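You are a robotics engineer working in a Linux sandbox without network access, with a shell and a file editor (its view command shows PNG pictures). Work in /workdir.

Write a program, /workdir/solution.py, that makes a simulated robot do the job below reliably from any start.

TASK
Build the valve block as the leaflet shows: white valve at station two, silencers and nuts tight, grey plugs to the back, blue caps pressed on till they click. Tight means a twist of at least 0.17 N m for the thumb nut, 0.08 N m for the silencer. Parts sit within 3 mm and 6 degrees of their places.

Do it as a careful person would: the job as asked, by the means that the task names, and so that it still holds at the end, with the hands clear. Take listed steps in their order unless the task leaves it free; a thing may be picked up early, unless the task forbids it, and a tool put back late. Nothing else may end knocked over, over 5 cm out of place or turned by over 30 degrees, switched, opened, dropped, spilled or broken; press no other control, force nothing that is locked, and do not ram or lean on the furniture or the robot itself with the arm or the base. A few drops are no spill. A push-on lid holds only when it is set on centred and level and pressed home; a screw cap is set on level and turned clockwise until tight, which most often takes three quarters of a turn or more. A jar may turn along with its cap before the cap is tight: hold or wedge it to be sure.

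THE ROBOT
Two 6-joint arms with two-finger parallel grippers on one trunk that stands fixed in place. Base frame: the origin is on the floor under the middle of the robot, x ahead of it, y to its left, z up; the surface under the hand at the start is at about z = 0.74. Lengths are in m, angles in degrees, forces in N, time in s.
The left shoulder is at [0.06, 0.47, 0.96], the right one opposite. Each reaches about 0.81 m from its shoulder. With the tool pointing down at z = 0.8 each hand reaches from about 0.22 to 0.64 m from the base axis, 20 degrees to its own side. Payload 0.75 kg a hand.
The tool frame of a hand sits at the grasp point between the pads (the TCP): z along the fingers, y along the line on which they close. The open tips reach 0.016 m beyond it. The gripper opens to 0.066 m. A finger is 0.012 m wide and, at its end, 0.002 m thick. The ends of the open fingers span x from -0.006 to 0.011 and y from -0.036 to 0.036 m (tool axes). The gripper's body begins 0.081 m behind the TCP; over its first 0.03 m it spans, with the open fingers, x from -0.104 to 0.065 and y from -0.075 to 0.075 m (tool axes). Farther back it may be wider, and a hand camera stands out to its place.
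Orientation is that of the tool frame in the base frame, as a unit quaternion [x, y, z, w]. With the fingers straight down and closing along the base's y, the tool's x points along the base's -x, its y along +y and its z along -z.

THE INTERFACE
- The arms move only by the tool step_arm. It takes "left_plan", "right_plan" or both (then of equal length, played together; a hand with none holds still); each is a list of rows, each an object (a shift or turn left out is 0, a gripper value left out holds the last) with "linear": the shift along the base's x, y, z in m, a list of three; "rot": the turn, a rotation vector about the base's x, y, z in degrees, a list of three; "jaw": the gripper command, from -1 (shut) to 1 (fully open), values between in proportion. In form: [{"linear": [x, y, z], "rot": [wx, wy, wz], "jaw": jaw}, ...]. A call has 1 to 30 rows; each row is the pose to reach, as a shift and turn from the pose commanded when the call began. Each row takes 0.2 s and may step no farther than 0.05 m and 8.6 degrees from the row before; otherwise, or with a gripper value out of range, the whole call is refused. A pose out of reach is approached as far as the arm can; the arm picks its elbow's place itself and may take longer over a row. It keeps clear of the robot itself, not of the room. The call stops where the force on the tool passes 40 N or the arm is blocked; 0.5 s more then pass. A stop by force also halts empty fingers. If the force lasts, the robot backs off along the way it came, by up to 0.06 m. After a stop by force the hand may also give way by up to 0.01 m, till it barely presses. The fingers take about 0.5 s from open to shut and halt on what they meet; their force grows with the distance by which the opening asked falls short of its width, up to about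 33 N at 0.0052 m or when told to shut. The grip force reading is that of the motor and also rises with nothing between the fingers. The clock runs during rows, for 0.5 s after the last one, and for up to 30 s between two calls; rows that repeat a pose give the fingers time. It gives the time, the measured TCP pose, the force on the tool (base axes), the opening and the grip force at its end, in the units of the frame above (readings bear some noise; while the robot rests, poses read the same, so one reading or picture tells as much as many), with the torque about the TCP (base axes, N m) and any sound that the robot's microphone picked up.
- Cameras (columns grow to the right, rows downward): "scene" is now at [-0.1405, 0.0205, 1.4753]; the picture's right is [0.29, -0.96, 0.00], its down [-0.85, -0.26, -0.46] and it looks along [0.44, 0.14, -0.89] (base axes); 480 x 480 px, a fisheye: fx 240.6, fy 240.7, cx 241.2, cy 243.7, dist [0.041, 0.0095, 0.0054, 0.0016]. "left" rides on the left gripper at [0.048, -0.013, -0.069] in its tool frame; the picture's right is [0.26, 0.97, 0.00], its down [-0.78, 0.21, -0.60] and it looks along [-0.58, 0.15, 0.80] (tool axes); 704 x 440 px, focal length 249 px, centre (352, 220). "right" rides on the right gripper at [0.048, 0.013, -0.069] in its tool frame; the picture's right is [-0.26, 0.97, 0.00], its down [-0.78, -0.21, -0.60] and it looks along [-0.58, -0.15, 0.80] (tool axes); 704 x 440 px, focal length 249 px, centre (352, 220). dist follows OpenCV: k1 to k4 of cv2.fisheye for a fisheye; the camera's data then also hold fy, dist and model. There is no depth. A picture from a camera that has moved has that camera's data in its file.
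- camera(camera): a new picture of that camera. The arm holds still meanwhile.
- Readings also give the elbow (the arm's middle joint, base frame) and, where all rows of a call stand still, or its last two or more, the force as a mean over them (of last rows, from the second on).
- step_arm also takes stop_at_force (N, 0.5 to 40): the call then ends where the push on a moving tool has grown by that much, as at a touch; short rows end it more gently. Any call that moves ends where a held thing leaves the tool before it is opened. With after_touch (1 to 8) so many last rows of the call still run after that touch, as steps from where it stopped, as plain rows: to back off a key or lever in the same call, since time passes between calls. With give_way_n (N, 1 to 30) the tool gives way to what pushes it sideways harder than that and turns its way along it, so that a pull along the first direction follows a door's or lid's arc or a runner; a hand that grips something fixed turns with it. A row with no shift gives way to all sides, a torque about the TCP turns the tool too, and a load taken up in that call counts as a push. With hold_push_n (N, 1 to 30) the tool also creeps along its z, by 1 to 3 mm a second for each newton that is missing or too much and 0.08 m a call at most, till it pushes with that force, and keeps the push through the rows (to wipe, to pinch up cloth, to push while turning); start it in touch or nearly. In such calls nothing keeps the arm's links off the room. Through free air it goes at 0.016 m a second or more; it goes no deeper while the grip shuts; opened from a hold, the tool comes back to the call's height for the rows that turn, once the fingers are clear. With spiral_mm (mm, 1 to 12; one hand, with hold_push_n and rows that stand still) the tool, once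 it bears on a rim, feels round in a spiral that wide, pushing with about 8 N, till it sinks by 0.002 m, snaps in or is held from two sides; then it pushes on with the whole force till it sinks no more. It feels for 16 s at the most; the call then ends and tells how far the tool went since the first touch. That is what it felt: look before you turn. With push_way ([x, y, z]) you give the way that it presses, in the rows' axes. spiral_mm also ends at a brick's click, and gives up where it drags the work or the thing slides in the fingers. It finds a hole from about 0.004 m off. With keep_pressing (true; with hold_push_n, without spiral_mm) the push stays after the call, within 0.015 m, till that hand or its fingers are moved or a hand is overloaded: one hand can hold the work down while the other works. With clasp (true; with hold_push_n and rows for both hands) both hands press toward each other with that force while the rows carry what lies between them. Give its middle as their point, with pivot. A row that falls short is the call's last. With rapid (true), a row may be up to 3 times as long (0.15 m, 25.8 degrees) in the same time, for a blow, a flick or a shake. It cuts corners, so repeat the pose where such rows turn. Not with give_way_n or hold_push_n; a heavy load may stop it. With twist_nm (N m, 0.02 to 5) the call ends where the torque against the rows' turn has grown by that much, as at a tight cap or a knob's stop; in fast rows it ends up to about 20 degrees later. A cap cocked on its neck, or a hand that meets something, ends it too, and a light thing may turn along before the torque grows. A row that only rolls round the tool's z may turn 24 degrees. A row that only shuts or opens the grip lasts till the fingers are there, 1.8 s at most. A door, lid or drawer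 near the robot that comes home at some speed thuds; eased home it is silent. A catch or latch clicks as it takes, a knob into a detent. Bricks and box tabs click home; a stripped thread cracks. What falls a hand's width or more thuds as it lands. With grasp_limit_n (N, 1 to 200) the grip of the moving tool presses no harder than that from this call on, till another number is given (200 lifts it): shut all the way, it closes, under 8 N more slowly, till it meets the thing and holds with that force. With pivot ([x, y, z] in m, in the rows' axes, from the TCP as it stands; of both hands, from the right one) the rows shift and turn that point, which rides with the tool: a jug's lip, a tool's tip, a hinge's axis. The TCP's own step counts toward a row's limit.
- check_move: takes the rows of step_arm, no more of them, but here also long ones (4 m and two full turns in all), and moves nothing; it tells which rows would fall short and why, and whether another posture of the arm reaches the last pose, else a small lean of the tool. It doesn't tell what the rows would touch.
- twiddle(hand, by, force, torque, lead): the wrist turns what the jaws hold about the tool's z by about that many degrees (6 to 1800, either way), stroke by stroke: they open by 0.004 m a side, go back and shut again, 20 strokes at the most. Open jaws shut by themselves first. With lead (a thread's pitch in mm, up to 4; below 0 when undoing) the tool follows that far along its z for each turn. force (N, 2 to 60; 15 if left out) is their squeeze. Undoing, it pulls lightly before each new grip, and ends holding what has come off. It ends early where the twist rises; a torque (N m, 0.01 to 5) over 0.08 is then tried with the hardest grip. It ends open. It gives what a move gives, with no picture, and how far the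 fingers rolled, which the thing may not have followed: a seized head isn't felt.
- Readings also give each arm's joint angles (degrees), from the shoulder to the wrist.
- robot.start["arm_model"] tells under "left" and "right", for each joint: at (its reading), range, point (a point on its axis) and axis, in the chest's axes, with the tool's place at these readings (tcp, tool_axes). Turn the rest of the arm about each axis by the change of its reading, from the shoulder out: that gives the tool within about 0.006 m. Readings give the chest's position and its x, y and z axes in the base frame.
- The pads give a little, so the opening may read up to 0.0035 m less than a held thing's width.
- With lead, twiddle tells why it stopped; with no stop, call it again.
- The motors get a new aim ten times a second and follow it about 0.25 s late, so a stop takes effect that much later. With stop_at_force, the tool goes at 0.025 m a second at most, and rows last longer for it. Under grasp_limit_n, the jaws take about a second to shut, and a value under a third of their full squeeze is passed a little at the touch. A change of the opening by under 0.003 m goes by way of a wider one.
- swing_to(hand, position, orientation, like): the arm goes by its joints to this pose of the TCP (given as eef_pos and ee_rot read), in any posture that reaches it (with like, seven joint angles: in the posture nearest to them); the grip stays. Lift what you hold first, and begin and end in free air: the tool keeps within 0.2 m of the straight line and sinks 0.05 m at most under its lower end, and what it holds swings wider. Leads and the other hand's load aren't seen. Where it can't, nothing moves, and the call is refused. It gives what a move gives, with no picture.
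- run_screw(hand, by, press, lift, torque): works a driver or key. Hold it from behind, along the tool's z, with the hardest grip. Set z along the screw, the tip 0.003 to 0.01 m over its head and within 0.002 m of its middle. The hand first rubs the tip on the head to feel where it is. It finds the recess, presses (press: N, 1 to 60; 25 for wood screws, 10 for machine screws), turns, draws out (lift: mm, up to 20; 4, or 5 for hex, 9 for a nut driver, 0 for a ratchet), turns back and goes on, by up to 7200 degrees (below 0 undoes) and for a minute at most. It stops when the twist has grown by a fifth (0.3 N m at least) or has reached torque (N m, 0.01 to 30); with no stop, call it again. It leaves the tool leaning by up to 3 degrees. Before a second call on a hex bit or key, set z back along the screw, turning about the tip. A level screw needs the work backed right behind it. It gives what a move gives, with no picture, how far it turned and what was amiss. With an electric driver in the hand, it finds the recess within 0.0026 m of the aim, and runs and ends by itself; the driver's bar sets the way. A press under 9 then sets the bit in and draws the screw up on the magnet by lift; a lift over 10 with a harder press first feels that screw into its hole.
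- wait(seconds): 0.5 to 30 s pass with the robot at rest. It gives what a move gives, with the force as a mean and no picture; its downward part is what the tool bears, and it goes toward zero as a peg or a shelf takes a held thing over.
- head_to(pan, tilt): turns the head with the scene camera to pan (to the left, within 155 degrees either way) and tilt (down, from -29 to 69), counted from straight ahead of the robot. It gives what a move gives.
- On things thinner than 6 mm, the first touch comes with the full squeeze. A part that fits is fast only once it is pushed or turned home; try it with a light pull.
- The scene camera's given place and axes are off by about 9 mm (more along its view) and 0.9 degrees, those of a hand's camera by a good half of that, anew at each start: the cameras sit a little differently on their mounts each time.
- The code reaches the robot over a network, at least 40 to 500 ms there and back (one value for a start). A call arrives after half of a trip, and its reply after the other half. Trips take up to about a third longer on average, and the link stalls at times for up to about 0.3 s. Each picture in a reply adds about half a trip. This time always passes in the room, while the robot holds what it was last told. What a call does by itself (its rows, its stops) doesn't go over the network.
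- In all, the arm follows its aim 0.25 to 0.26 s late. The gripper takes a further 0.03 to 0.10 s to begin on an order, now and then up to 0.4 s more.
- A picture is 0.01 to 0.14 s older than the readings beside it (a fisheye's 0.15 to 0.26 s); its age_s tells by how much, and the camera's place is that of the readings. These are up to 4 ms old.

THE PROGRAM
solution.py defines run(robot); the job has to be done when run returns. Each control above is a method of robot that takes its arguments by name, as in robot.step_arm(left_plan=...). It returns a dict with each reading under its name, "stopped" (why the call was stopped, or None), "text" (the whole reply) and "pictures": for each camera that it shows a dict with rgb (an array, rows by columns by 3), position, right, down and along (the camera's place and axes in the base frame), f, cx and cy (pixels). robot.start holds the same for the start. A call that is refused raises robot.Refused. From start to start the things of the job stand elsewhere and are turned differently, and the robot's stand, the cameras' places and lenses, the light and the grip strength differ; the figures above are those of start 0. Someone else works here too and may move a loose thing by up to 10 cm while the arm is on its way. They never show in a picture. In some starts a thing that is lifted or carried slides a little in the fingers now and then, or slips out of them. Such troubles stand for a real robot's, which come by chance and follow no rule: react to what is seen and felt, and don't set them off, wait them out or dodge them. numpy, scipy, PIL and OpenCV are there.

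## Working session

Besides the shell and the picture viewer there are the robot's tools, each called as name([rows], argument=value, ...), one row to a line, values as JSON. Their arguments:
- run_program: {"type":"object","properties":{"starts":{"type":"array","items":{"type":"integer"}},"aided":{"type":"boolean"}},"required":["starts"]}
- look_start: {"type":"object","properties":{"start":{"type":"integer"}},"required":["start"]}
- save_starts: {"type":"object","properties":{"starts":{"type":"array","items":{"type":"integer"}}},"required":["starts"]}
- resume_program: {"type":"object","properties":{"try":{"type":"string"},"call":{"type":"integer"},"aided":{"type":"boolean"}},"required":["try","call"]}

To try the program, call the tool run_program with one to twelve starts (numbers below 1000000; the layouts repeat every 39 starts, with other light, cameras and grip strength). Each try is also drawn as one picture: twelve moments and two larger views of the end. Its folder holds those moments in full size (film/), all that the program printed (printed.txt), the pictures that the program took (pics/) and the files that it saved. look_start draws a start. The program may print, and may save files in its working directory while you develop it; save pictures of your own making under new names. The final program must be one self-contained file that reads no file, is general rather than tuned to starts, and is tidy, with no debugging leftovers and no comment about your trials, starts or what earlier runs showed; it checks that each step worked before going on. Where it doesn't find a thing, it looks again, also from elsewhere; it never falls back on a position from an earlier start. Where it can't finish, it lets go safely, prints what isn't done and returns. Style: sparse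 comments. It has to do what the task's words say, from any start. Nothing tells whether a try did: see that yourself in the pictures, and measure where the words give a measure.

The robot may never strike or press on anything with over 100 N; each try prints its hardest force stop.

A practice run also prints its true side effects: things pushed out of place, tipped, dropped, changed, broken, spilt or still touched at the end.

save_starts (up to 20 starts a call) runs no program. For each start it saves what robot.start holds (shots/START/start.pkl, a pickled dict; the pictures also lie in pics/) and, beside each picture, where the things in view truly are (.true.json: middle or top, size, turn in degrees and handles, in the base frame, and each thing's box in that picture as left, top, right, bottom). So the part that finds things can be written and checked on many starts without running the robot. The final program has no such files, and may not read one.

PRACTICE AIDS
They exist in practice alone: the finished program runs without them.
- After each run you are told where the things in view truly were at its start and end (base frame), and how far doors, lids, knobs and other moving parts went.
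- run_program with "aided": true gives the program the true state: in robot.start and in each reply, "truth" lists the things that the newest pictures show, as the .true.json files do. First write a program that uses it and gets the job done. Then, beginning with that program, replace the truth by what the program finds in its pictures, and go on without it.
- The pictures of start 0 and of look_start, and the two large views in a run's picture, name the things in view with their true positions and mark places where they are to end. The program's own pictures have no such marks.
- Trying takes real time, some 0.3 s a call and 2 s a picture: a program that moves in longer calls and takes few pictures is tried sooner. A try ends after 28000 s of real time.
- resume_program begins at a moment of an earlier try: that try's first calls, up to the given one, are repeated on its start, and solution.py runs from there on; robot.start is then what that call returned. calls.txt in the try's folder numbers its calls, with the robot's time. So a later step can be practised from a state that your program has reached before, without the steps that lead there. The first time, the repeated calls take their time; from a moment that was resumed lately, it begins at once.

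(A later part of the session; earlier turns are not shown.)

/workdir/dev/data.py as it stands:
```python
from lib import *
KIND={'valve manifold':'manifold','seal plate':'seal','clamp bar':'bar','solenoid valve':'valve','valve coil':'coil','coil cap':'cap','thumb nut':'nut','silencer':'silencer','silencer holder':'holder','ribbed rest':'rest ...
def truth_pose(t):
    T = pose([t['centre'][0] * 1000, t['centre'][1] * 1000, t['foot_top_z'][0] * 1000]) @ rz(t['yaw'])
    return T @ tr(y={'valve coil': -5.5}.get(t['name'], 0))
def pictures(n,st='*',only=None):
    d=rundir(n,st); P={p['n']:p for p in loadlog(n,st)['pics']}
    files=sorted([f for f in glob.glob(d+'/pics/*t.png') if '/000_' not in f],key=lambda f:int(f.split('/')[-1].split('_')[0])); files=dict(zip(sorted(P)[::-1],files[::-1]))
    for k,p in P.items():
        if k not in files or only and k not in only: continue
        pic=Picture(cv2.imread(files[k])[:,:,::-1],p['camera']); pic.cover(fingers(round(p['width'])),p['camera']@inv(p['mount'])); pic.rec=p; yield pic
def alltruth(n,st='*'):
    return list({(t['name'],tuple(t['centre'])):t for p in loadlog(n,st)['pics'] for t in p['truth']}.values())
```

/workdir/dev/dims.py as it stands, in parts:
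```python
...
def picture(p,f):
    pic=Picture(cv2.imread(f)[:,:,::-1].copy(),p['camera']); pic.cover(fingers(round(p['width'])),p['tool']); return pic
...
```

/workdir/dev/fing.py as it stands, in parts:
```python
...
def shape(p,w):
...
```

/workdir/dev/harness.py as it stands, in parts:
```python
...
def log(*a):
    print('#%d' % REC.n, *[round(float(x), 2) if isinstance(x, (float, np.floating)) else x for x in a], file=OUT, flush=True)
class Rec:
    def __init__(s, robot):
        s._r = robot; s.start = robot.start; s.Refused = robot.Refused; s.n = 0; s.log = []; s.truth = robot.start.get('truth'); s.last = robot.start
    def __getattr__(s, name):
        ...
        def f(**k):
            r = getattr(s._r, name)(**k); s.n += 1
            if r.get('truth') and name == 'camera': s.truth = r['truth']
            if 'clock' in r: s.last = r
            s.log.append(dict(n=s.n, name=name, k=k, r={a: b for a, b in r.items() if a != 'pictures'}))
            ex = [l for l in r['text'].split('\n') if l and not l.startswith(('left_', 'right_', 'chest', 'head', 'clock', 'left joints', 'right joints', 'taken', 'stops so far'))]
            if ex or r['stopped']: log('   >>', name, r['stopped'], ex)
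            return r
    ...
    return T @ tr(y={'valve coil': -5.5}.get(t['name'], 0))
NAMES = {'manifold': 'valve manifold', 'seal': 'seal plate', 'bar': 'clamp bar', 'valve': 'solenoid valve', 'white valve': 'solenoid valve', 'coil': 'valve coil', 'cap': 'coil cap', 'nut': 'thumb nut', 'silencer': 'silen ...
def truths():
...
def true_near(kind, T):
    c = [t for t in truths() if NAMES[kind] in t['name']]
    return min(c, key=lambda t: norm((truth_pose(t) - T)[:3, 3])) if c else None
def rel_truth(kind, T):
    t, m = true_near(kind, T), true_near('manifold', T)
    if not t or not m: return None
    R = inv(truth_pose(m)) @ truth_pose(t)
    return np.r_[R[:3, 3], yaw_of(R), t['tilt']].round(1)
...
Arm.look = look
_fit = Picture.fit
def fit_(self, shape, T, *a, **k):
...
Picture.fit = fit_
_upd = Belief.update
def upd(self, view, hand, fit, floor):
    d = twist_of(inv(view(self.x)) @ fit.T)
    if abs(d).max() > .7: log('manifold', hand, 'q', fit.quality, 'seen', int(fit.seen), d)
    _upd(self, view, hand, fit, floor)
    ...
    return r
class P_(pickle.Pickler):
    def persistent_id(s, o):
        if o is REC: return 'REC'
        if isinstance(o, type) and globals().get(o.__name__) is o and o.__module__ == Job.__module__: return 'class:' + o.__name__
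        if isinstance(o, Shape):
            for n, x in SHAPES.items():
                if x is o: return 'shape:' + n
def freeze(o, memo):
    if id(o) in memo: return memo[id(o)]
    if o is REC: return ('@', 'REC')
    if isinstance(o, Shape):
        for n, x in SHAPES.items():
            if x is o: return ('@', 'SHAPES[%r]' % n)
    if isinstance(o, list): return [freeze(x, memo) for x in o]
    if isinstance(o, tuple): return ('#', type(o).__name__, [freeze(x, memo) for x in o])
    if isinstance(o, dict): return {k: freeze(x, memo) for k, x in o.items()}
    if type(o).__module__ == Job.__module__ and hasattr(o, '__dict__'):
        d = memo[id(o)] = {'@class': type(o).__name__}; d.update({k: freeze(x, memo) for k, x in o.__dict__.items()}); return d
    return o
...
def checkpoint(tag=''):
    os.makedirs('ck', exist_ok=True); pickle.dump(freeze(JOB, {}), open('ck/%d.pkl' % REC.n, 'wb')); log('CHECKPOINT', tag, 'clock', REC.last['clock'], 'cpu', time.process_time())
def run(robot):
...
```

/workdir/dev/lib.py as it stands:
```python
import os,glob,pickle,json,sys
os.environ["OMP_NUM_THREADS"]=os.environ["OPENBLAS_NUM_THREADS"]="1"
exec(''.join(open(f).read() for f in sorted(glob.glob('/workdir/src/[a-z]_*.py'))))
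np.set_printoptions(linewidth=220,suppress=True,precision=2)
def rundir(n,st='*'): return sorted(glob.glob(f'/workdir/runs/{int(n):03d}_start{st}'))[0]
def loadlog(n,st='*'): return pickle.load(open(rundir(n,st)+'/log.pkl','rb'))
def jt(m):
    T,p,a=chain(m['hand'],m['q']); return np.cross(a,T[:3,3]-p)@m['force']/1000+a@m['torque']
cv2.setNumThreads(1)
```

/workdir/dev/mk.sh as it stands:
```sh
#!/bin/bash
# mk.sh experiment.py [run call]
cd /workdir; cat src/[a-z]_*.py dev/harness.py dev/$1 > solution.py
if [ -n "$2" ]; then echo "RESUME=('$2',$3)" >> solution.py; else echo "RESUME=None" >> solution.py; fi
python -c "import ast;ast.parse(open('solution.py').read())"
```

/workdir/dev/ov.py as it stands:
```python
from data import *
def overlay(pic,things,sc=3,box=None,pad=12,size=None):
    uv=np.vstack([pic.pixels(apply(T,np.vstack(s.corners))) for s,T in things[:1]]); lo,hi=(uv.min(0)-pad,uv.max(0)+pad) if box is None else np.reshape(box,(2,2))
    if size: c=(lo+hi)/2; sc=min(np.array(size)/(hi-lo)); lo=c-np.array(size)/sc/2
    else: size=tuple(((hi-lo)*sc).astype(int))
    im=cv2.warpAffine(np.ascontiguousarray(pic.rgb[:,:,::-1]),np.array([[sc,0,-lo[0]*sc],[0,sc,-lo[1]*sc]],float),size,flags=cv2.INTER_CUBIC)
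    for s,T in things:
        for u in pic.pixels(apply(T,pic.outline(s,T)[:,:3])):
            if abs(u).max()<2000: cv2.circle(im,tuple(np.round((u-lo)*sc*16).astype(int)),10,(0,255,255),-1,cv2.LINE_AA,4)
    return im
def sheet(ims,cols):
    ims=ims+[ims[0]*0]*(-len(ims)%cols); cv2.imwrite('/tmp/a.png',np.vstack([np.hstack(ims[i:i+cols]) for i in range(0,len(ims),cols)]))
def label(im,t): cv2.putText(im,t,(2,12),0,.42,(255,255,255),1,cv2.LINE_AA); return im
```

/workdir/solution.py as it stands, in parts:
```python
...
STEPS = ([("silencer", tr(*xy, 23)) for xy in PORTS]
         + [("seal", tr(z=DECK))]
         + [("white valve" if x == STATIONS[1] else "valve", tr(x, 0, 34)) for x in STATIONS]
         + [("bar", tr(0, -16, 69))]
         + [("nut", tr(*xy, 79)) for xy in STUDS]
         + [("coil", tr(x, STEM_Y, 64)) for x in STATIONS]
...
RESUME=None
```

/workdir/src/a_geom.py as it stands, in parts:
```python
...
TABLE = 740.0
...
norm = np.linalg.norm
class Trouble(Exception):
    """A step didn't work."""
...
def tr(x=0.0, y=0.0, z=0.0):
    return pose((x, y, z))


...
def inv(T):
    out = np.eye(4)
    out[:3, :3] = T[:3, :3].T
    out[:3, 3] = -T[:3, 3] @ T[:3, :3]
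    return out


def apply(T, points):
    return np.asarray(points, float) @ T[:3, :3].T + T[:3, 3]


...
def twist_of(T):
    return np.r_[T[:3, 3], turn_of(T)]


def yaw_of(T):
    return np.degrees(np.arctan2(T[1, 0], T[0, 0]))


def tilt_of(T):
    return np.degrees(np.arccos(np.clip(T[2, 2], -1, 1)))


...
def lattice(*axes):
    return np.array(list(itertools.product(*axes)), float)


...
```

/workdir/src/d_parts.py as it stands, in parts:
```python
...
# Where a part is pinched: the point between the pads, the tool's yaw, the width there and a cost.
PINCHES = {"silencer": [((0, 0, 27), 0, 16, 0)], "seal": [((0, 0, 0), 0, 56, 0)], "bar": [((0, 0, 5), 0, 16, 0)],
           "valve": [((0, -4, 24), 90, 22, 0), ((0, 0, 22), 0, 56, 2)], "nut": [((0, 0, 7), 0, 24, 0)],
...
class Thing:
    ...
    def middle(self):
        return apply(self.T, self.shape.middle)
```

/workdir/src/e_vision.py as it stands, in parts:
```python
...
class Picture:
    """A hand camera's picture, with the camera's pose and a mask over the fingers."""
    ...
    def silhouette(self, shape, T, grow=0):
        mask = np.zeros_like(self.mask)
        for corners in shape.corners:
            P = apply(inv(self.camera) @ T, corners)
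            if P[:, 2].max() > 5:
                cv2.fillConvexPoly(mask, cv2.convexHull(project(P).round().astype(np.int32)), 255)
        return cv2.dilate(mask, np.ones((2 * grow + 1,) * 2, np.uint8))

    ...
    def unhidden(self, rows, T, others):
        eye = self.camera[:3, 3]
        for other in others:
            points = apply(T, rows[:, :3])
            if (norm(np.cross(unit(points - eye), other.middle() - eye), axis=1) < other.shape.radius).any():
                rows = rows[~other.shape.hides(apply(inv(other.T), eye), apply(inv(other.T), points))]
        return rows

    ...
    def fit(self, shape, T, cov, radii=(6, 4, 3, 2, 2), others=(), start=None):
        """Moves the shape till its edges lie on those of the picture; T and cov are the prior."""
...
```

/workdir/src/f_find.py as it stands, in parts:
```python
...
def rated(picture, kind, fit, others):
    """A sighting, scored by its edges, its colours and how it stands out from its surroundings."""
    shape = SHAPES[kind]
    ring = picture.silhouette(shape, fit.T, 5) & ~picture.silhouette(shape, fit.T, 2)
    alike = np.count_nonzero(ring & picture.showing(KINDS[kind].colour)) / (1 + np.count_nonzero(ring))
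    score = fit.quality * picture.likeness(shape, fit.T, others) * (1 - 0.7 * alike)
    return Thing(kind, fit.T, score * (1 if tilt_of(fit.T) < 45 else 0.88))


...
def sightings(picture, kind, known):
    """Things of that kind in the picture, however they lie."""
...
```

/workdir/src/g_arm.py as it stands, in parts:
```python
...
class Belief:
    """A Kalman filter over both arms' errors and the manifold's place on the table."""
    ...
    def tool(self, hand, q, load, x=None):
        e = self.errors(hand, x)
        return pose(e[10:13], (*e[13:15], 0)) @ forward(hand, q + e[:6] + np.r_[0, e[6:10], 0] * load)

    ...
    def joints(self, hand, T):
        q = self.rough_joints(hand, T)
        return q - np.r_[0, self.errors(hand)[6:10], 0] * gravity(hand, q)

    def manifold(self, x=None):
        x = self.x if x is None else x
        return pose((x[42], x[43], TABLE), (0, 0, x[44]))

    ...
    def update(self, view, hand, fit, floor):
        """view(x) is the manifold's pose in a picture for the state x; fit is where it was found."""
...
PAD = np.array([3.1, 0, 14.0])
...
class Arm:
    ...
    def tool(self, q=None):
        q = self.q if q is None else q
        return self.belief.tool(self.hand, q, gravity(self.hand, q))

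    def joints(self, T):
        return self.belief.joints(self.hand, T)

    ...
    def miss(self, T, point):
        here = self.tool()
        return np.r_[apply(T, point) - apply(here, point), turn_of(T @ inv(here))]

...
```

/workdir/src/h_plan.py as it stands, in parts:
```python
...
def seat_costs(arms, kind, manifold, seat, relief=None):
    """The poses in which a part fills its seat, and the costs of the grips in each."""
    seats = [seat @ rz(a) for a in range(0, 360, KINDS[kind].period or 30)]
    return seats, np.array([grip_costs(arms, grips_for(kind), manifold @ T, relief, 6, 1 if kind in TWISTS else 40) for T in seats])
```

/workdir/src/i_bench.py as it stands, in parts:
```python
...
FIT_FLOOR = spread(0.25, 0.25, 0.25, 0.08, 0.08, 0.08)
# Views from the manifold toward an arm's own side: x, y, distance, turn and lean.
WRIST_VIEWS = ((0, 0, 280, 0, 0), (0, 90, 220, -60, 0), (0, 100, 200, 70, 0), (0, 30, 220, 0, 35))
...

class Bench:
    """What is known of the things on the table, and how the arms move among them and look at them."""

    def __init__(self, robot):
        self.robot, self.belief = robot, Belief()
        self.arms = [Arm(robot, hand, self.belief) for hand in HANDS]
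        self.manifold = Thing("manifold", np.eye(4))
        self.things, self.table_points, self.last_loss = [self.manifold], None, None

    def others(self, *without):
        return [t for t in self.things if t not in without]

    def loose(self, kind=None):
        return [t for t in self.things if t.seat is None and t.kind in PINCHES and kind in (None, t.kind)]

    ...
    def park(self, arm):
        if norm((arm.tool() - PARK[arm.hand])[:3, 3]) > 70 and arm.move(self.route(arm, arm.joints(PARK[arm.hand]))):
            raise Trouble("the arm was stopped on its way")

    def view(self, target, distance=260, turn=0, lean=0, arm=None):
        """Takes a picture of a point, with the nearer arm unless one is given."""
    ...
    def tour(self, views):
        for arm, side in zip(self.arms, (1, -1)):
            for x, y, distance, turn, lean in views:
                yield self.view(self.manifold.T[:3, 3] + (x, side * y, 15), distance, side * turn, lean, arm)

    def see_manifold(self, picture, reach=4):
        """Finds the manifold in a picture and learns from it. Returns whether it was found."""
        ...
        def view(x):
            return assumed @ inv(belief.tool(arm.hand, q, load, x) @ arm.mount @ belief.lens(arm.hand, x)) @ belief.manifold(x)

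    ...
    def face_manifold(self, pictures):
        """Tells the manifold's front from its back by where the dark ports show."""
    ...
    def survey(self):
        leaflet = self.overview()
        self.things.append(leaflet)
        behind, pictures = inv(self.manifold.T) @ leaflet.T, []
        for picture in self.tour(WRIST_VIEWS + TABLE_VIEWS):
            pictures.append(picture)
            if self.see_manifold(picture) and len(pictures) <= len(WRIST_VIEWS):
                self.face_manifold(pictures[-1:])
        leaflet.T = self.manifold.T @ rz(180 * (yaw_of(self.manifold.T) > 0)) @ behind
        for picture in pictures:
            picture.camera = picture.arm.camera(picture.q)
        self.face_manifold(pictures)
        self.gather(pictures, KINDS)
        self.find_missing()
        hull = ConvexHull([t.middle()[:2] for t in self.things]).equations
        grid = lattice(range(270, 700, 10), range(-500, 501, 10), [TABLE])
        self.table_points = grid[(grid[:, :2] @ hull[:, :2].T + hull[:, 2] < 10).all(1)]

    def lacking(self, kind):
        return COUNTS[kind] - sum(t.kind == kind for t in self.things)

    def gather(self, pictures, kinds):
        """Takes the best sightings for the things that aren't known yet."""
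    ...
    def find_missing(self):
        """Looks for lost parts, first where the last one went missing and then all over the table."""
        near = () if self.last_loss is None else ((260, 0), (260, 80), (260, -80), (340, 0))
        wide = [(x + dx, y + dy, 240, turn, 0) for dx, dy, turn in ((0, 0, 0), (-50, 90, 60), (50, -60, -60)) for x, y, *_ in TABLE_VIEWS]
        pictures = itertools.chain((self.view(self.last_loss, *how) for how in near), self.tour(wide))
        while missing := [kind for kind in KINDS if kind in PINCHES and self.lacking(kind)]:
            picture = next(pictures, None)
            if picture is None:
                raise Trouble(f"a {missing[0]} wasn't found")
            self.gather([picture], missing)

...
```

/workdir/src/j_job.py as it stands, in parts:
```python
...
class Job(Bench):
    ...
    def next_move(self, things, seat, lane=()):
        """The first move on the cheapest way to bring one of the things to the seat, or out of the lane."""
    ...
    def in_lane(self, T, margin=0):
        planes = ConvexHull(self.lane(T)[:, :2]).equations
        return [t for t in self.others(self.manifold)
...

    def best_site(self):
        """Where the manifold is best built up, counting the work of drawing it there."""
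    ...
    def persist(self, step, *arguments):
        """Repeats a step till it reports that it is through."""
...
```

```bash
cd /workdir; python - <<'E'
s=open('dev/harness.py').read()
a=s.index('_fit = Picture.fit'); b=s.index('_upd = Belief.update')
s=s[:a]+s[b:]
s=s.replace("if ex or r['stopped']: log('   >>', name, r['stopped'], ex)","if ex and 'torque grew' not in ex[0]: log('   >>', name, [e.replace('; the commanded pose is now the measured one', '') for e in ex])")
s=s.replace("if abs(d).max() > .7: log","if abs(d).max() > 1.5: log")
s=s.replace("'silencer': 'silencer'}","'silencer': 'silencer', 'rest': 'ribbed rest', 'holder': 'silencer holder', 'leaflet': 'leaflet'}").replace("if NAMES[kind] in t['name']]","if NAMES[kind] == t['name']]")
a=s.index('class P_('); b=s.index('def freeze')
s=s[:a]+'''def hook(cls, name):
    def deco(f):
        g = getattr(cls, name); setattr(cls, name, lambda *a, **k: f(lambda: g(*a, **k), *a, **k))
    return deco
def P6(T): return np.r_[T[:3, 3], yaw_of(T), tilt_of(T)].round(1)
def mark(p, kind, T, q=1): p.rec['fits'].append((kind, None, inv(p.camera) @ T, q, 0))
QS = []
@hook(Picture, 'fit')
def _(go, *a, **k):
    f = go(); QS.append(f.quality); return f
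Trouble.__init__ = lambda s, m: (log('TROUBLE', m), Exception.__init__(s, m))[1]
@hook(Bench, 'see_manifold')
def _(go, s, p, *a):
    QS.clear(); r = go(); mark(p, 'manifold', s.manifold.T)
    if not r and s.table_points is not None: log('  no manifold', max(QS))
    return r
@hook(Bench, 'gather')
def _(go, s, ps, kinds):
    old = list(s.things); go()
    for t in s.others(*old): log('  found', t.kind, t.score, P6(t.T).round()); [mark(p, t.kind, t.T) for p in ps]
@hook(Bench, 'locate')
def _(go, s, p, t):
    T = t.T; QS.clear(); mark(p, t.kind, T, 0); r = go(); mark(p, t.kind, t.T); log('  locate', r, max(QS), twist_of(inv(T) @ t.T).round(1)); return r
@hook(Bench, 'see_held')
def _(go, s, p):
    a = p.arm; G = a.grip; QS.clear(); mark(p, a.held.kind, a.tool() @ G, 0)
    try: go()
    finally:
        d = twist_of(tr(*-PAD) @ a.grip @ inv(G) @ tr(*PAD)).round(1); mark(p, a.held.kind, a.tool() @ a.grip)
        if abs(d).max() > 1 or max(QS) < .5: log('  held', max(QS), d)
@hook(Bench, 'off_seat')
def _(go, s, p, t):
    QS.clear(); r = go(); log('  SITS', t.kind, max(QS), r if r is None else P6(r), 'truth', rel_truth(t.kind, t.T)); mark(p, t.kind, t.T if r is None else t.T @ r); return r
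@hook(Job, 'next_move')
def _(go, s, *a):
    m = go(); A = m.thing.T @ m.grip.T; B = (m.place if m.seat is None else s.manifold.T @ m.seat) @ m.grip.T
    log('MOVE', m.thing.kind, m.arm.hand, 'w', m.grip.width, P6(m.thing.T).round(), 'lean', round(180 - tilt_of(A)), '->', P6(m.place).round() if m.seat is None else 'seat %s' % m.seat[0, 3], 'lean', round(180 - tilt_of(B)), m.arm.joints(B).round()); return m
@hook(Job, 'pick')
def _(go, s, arm, t, g):
    r = go(); log('  picked', r, QS[-1], 'w', arm.width, twist_of(tr(*-PAD) @ arm.grip @ g.T @ tr(*PAD)).round(1) if r else ''); return r
@hook(Job, 'aim_at_seat')
def _(go, s, arm, seat):
    r = go(); T = arm.tool() @ arm.grip; tt = rel_truth(arm.held.kind, T); S = np.r_[seat[:3, 3], 0, 0]
    log('  at', P6(inv(s.manifold.T) @ T) - S, 'truth', None if tt is None else tt - S, 'F', arm.force.round()); return r
@hook(Arm, 'home_in')
def _(go, s, T, point, tol):
    n = REC.n; m = s.miss(T, point); go()
    if REC.n - n > 6: log('  home', REC.n - n, m.round(1), s.miss(T, point).round(1))
@hook(Arm, 'roll')
def _(go, s, to, **k):
    r = go()
    if k and r: log('  roll', k, round(s.q[5]), s.torque, s.width, r[-75:-45])
    return r
@hook(Job, 'drag')
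def _(go, s, stud, by):
    T = s.manifold.T; log('DRAG', stud, by.round()); go(); log('  dragged', (apply(s.manifold.T, (*stud, 0)) - apply(T, (*stud, 0))).round(), P6(s.manifold.T))
@hook(Job, 'best_site')
def _(go, s):
    r = s.site = go(); log('SITE', P6(s.manifold.T), '->', P6(r), [t.kind for t in s.in_lane(r)]); return r
@hook(Job, 'persist')
def _(go, s, *a):
    checkpoint(); go()
'''+s[b:]
s=s.replace("log('CHECKPOINT', tag, 'clock', REC.last['clock'], 'cpu', time.process_time())","log('CK', tag, int(REC.last['clock']), 'cpu', int(time.process_time()))")
open('dev/harness.py','w').write(s)
E
cat > dev/ex1.py <<'E'
def main(job):
    if not RESUME: job.survey(); checkpoint('survey')
    done = sum(t.seat is not None for t in job.things)
    if not done: job.persist(job.bring_manifold, job.best_site())
    for kind, seat in STEPS[done:]: job.persist(job.advance, kind, seat)
    checkpoint('end')
    for arm in job.arms: job.park(arm)
E
dev/mk.sh ex1.py
cat > dev/off.py <<'E'
from data import *
def thaw(o, memo):
    if id(o) in memo: return memo[id(o)]
    if isinstance(o, tuple):
        if o[0] == '@': return None if o[1]=='REC' else eval(o[1])
        x = [thaw(x, memo) for x in o[2]]; return tuple(x) if o[1] == 'tuple' else globals()[o[1]](*x)
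    if isinstance(o, list): return [thaw(x, memo) for x in o]
    if isinstance(o, dict):
        if '@class' not in o: return {k: thaw(x, memo) for k, x in o.items()}
        c = globals()[o['@class']]; r = memo[id(o)] = c.__new__(c); r.__dict__.update({k: thaw(x, memo) for k, x in o.items() if k != '@class'}); return r
    return o
def load(run,st,n=None):
    f=sorted(glob.glob(rundir(run,st)+'/ck/%s.pkl'%(n or '*')),key=lambda f:int(f.split('/')[-1][:-4]))[0]; return thaw(pickle.load(open(f,'rb')),{})
def P6(T): return np.r_[T[:3, 3], yaw_of(T), tilt_of(T)].round(1)
E
cd dev; cat > /tmp/d.py <<'E'
from off import *
import time
for st in sys.argv[1:]:
    j=load(27,st); ps=list(pictures(27,st)); t0=time.time(); j.face_manifold(ps); j.gather(ps,KINDS); print(st,time.time()-t0,yaw_of(j.manifold.T),[(t.kind[:4],round(float(t.score),2),int(tilt_of(t.T))) for t in j.things], [k for k in KINDS if j.lacking(k)])
    hull = ConvexHull([t.middle()[:2] for t in j.things]).equations
    grid = lattice(range(270, 700, 10), range(-500, 501, 10), [TABLE]); j.table_points = grid[(grid[:, :2] @ hull[:, :2].T + hull[:, 2] < 10).all(1)]
    t0=time.time(); T=j.best_site(); print('site',time.time()-t0,P6(j.manifold.T),P6(T),[t.kind for t in j.in_lane(T)])
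    j.manifold.T=T
    for kind,seat in STEPS:
        t0=time.time()
        for k in range(4):
            try: m=j.next_move(j.loose(kind),seat)
            except Trouble as e: print(e); break
            A = m.thing.T @ m.grip.T; B = (m.place if m.seat is None else j.manifold.T @ m.seat) @ m.grip.T
            print(kind[:5],m.arm.hand[0],m.grip.width,round(180-tilt_of(A)),round(180-tilt_of(B)),m.place[:2,3].round() if m.seat is None else '',end='; ')
            m.thing.T=B@inv(m.grip.T); m.thing.seat=m.seat
            if m.seat is not None: break
    print()
E
python - 17 23 < /tmp/d.py > /tmp/o1 2>&1 & python - 21 38 < /tmp/d.py; wait; cat /tmp/o1
```

```text
Traceback (most recent call last):
  File "<stdin>", line 4, in <module>
AttributeError: 'Thing' object has no attribute 'score'Traceback (most recent call last):
  File "<stdin>", line 4, in <module>
AttributeError: 'Thing' object has no attribute 'score'
```

```bash
cd /workdir/dev; sed -i 's/for t in j.things\], \[k/for t in j.things[2:]], [k/' /tmp/d.py; python - 17 23 < /tmp/d.py > /tmp/o1 2>&1 & python - 21 38 < /tmp/d.py; wait; cat /tmp/o1
```

```text
21 41.507686376571655 -89.80976586295768 [('seal', 0.99, 0), ('rest', 0.59, 0), ('bar', 0.5, 0), ('valv', 0.74, 0), ('valv', 0.74, 0), ('valv', 0.73, 0), ('whit', 0.67, 0), ('sile', 0.58, 91), ('sile', 0.43, 91), ('hold', 0.42, 0), ('cap', 0.92, 0), ('cap', 0.91, 0), ('cap', 0.89, 0), ('cap', 0.88, 0), ('coil', 0.91, 0), ('coil', 0.87, 0), ('coil', 0.82, 0), ('coil', 0.74, 0), ('nut', 0.79, 0), ('nut', 0.78, 0)] []
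site 2.182163953781128 [568.1  48.9 740.  -89.8   0. ] [438.1  87.9 740.  -90.    0. ] ['cap', 'cap', 'cap', 'nut', 'nut']
silen r 16 2 2 [336. -49.]; silen l 16 47 45 [330.  30.]; silen l 16 0 0 ; silen r 16 39 52 [320. -40.]; silen r 16 0 0 ; there is no way to handle the seal
valve l 22 8 8 ; white l 22 8 8 ; valve l 56 23 22 ; valve l 22 30 30 [330.  30.]; valve l 22 8 8 ; bar r 16 0 0 [320. -40.]; bar l 16 8 8 ; there is no way to handle the nut
there is no way to handle the nut
coil l 22 0 0 ; coil l 22 0 0 ; coil l 22 0 0 ; coil l 37 45 45 [330.  24.]; coil l 22 8 8 ; cap l 18 8 8 ; cap l 18 8 8 ; there is no way to handle the cap
there is no way to handle the cap

38 36.99795866012573 -92.71494622929846 [('seal', 0.9, 0), ('rest', 0.5, 0), ('valv', 0.64, 0), ('valv', 0.55, 0), ('valv', 0.52, 0), ('whit', 0.6, 0), ('sile', 0.76, 0), ('sile', 0.66, 0), ('hold', 0.68, 0), ('cap', 0.91, 0), ('cap', 0.91, 0), ('cap', 0.91, 0), ('cap', 0.85, 0), ('coil', 0.8, 0), ('coil', 0.79, 0), ('coil', 0.78, 0), ('coil', 0.69, 0), ('nut', 0.73, 0), ('nut', 0.72, 0)] ['bar']
site 2.9666860103607178 [534.5 -30.6 740.  -92.7   0. ] [424.5   2.4 740.  -90.    0. ] ['cap', 'cap', 'nut']
silen r 16 8 8 [320.  40.]; silen l 16 0 0 ; silen r 16 0 0 ; there is no way to handle the seal
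valve l 22 0 0 ; white l 56 30 30 ; valve l 22 15 15 ; valve l 22 0 0 [320.  40.]; valve r 56 8 8 ; 17 44.84968876838684 91.32750636610831 [('seal', 0.95, 0), ('rest', 0.52, 0), ('valv', 0.72, 0), ('valv', 0.7, 0), ('valv', 0.55, 0), ('whit', 0.67, 0), ('sile', 0.83, 0), ('sile', 0.7, 0), ('hold', 0.55, 0), ('cap', 0.88, 0), ('cap', 0.87, 0), ('cap', 0.87, 0), ('cap', 0.8, 0), ('coil', 0.83, 0), ('coil', 0.78, 0), ('coil', 0.64, 0), ('nut', 0.84, 0), ('nut', 0.73, 0)] ['bar', 'coil']
site 3.3718278408050537 [ 563.  -147.   740.    91.3    0. ] [ 453. -180.  740.   90.    0.] ['rest', 'cap', 'cap', 'cap', 'cap', 'nut']
silen r 16 0 0 ; silen r 16 0 0 ; seal r 56 0 0 ; valve l 22 0 0 [300. -20.]; valve r 22 8 8 ; white l 22 15 15 [300. -20.]; white r 22 8 8 ; valve l 22 7 8 [300. -20.]; valve r 22 8 8 ; valve l 22 30 30 [290. -90.]; valve r 56 0 0 ; Traceback (most recent call last):
  File "<stdin>", line 12, in <module>
  File "<string>", line 1307, in next_move
IndexError: list index out of rangeTraceback (most recent call last):
  File "<stdin>", line 12, in <module>
  File "<string>", line 1307, in next_move
IndexError: list index out of range
```

```bash
cd /workdir; python - <<'E'
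s=open('src/f_find.py').read()
s=s.replace('''    alike = np.count''','''    for other in others:
        if norm(other.middle() - fit.T[:3, 3]) < other.shape.radius + shape.radius:
            ring &= ~picture.silhouette(other.shape, other.T)
    alike = np.count''')
open('src/f_find.py','w').write(s)
s=open('src/h_plan.py').read()
s=s.replace('manifold @ T, relief, 6,','tr(z=3) @ manifold @ T, relief, 6,')
open('src/h_plan.py','w').write(s)
E
sed -i 's/"seal": \[((0, 0, 0), 0, 56, 0)\]/"seal": [((0, 0, 0.5), 0, 56, 0)]/' src/d_parts.py
cd dev; cat > /tmp/d.py <<'E'
from off import *
from ov import overlay,sheet,label
ims=[]
for st in sys.argv[1:]:
    j=load(27,st); ps=list(pictures(27,st)); j.face_manifold(ps); j.gather(ps,['seal','rest'])
    for k in ['bar']+['coil']*(st=='17'):
        r=sorted([(s,p) for p in ps for s in sightings(p,k,j.things)],key=lambda x:-x[0].score)
        for s,p in r[:4 if k=='bar' else 0]: ims.append(label(overlay(p,[(s.shape,s.T)],size=(400,200)),'%s/%d %.2f'%(st,p.rec['n'],s.score)))
        if k=='coil': print([(round(float(s.score),2),s.middle()[:2].round()) for s,p in r])
sheet(ims,4)
E
python - 17 38 < /tmp/d.py; cp /tmp/a.png /tmp/b.png; python show.py 27:17 3 .7 6 14 16 plain
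```

```text
[(0.83, array([425.,  54.])), (0.78, array([447., 116.])), (0.76, array([448., 117.])), (0.7, array([442., 115.])), (0.67, array([421.,  55.])), (0.64, array([326., 100.])), (0.6, array([424.,  53.])), (0.4, array([442., 108.])), (0.2, array([293., 219.])), (0.19, array([516.,  77.])), (0.19, array([331.,  93.])), (0.15, array([520.,  82.])), (0.15, array([ 351., -377.])), (0.14, array([421.,  45.])), (0.14, array([ 836., -461.])), (0.14, array([ 365., -379.])), (0.13, array([ 834., -421.])), (0.13, array([ 586., -300.])), (0.13, array([516.,  74.])), (0.12, array([ 528., -349.])), (0.12, array([545.,  15.])), (0.11, array([439.,  86.])), (0.11, array([522.,  80.])), (0.1, array([ 373., -387.])), (0.1, array([628., 109.])), (0.1, array([ 366., -384.])), (0.09, array([580., 189.])), (0.09, array([454., 126.])), (0.08, array([655., 144.])), (0.07, array([643., 116.])), (0.07, array([649., 102.])), (0.07, array([599., 211.]))]
```

View /tmp/b.png

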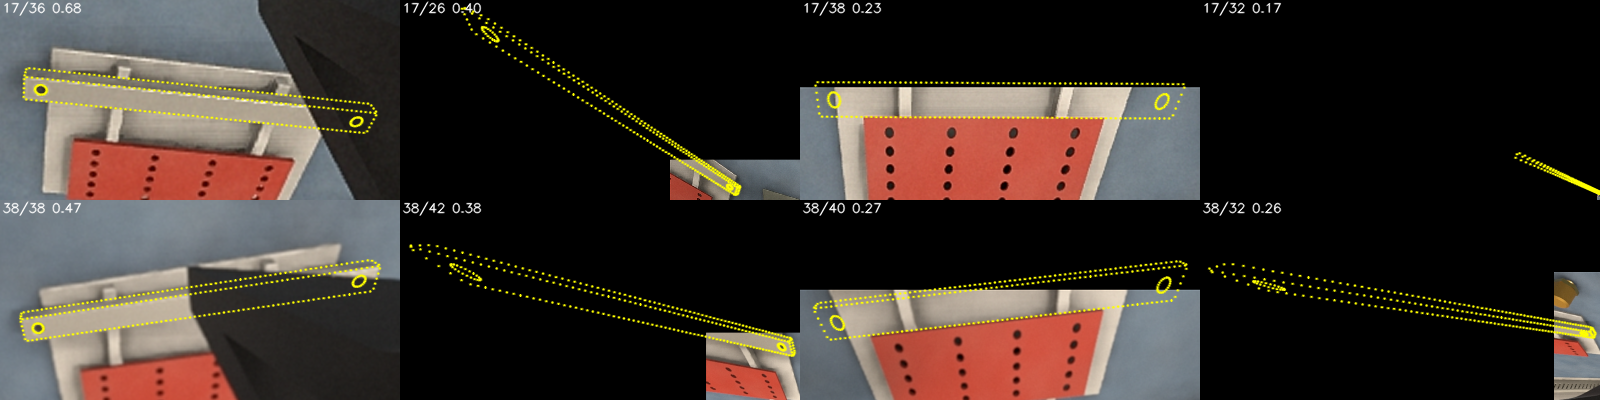

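View /tmp/a.png

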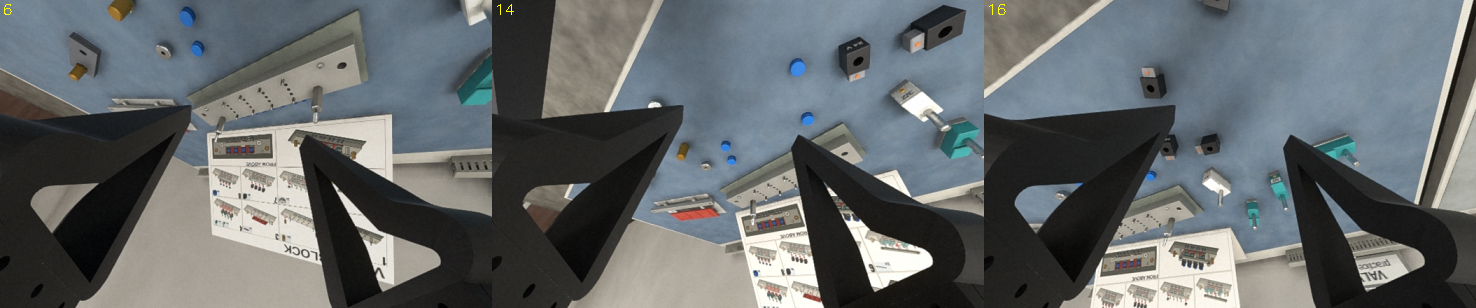

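```bash
cd /workdir; python - <<'E'
s=open('src/i_bench.py').read()
a=s.index('# Views from'); b=s.index('\n\nclass Bench')
s=s[:a]+'''# Views on an arm's own side of the manifold: x, y from the manifold, distance, turn and lean.
TABLE_VIEWS = [(x, y, 280, 0, 0) for x, y in ((300, 60), (300, 330), (470, 300), (610, 360), (660, 130))]
'''+s[b:]
s=s.replace('''                yield self.view(self.manifold.T[:3, 3] + (x, side * y, 15), distance, side * turn, lean, arm)''','''                yield self.view(np.array([x, self.manifold.T[1, 3] + side * y, TABLE + 15]), distance, side * turn, lean, arm)''')
s=s.replace('''        for picture in self.tour(WRIST_VIEWS + TABLE_VIEWS):
            pictures.append(picture)
            if self.see_manifold(picture) and len(pictures) <= len(WRIST_VIEWS):
                self.face_manifold(pictures[-1:])
''','''        wrist_views = [(self.manifold.T[0, 3], *v) for v in ((0, 280, 0, 0), (90, 230, -60, 0), (100, 210, 70, 0), (30, 230, 0, 35))]
        for picture in self.tour(wrist_views + TABLE_VIEWS):
            pictures.append(picture)
            if self.see_manifold(picture) and len(pictures) == 1:
                self.face_manifold(pictures)
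''').replace('''for dx, dy, turn in ((0, 0, 0), (-50, 90, 60), (50, -60, -60))''','''for dx, dy, turn in ((70, -70, -30), (0, 130, 30), (100, 50, 0))''')
open('src/i_bench.py','w').write(s)
E
dev/mk.sh ex1.py
```

```text
(no output)
```

run_program(starts=[31], aided=true)

```text
start 31: the program ran to its end; ended at 1427 s after 842 calls; force stops 0; side effects: none; picture: runs/028_start31/film.png
truly, at the start (base frame, m): valve manifold middle [0.41, -0.016, 0.785], turned -96.0 degrees; seal plate middle [0.492, -0.345, 0.757], turned -90.0 degrees; clamp bar middle [0.422, -0.345, 0.76], turned -90.0 degrees; solenoid valve middle [0.64, 0.174, 0.772], turned 69.0 degrees; valve coil middle [0.518, -0.039, 0.754], turned 135.0 degrees; solenoid valve middle [0.484, 0.206, 0.772], turned -159.0 degrees; valve coil middle [0.565, 0.203, 0.754], turned 15.0 degrees; solenoid valve middle [0.472, 0.322, 0.772], turned 137.0 degrees; valve coil middle [0.521, 0.121, 0.754], turned -177.0 degrees; solenoid valve middle [0.388, 0.264, 0.772], turned 10.0 degrees; valve coil middle [0.332, 0.255, 0.754], turned -84.0 degrees; silencer middle [0.361, -0.292, 0.759], turned 144.0 degrees; ribbed rest middle [0.467, -0.345, 0.747], turned -90.0 degrees; silencer holder middle [0.262, -0.274, 0.747], turned -114.0 degrees; leaflet middle [0.697, -0.132, 0.873], turned -87.0 degrees
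truly, at the end (base frame, m): valve manifold middle [0.403, -0.015, 0.785], turned -96.0 degrees; seal plate middle [0.403, -0.015, 0.772], turned -96.0 degrees; clamp bar middle [0.388, -0.015, 0.813], turned 84.0 degrees; solenoid valve middle [0.397, -0.075, 0.806], turned -96.0 degrees; valve coil middle [0.518, -0.039, 0.754], turned 135.0 degrees; solenoid valve middle [0.405, 0.004, 0.806], turned -96.0 degrees; valve coil middle [0.419, -0.038, 0.818], turned -95.0 degrees; solenoid valve middle [0.401, -0.036, 0.806], turned -96.0 degrees; valve coil middle [0.423, 0.002, 0.818], turned -96.0 degrees; solenoid valve middle [0.409, 0.044, 0.806], turned -96.0 degrees; valve coil middle [0.427, 0.042, 0.818], turned -96.0 degrees; coil cap middle [0.241, 0.069, 0.746], turned -47.0 degrees; coil cap middle [0.318, 0.054, 0.746], turned 79.0 degrees; coil cap middle [0.275, 0.001, 0.746], turned 150.0 degrees; coil cap middle [0.279, -0.05, 0.746], turned 90.0 degrees; thumb nut middle [0.377, -0.111, 0.825], turned 109.0 degrees
Trouble: the manifold isn't where it was.
Trouble: there is no way to handle the coil.
Trouble: there is no way to handle the coil.
Trouble: there is no way to handle the coil.
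Trouble: there is no way to handle the coil.
Trouble: there is no way to handle the coil.
Trouble: there is no way to handle the coil.
Trouble: there is no way to handle the coil.
                ~^^^^^^^^^^^^^^^^^^^^^^^^^^^^^
  File "solution.py", line 1725, in _
    checkpoint(); go()
                  ~~^^
  File "solution.py", line 1666, in <lambda>
    g = getattr(cls, name); setattr(cls, name, lambda *a, **k: f(lambda: g(*a, **k), *a, **k))
                                                                         ~^^^^^^^^^
  File "solution.py", line 1599, in persist
    raise Trouble("too many attempts have failed")
<run_path>.Trouble: too many attempts have failed
```

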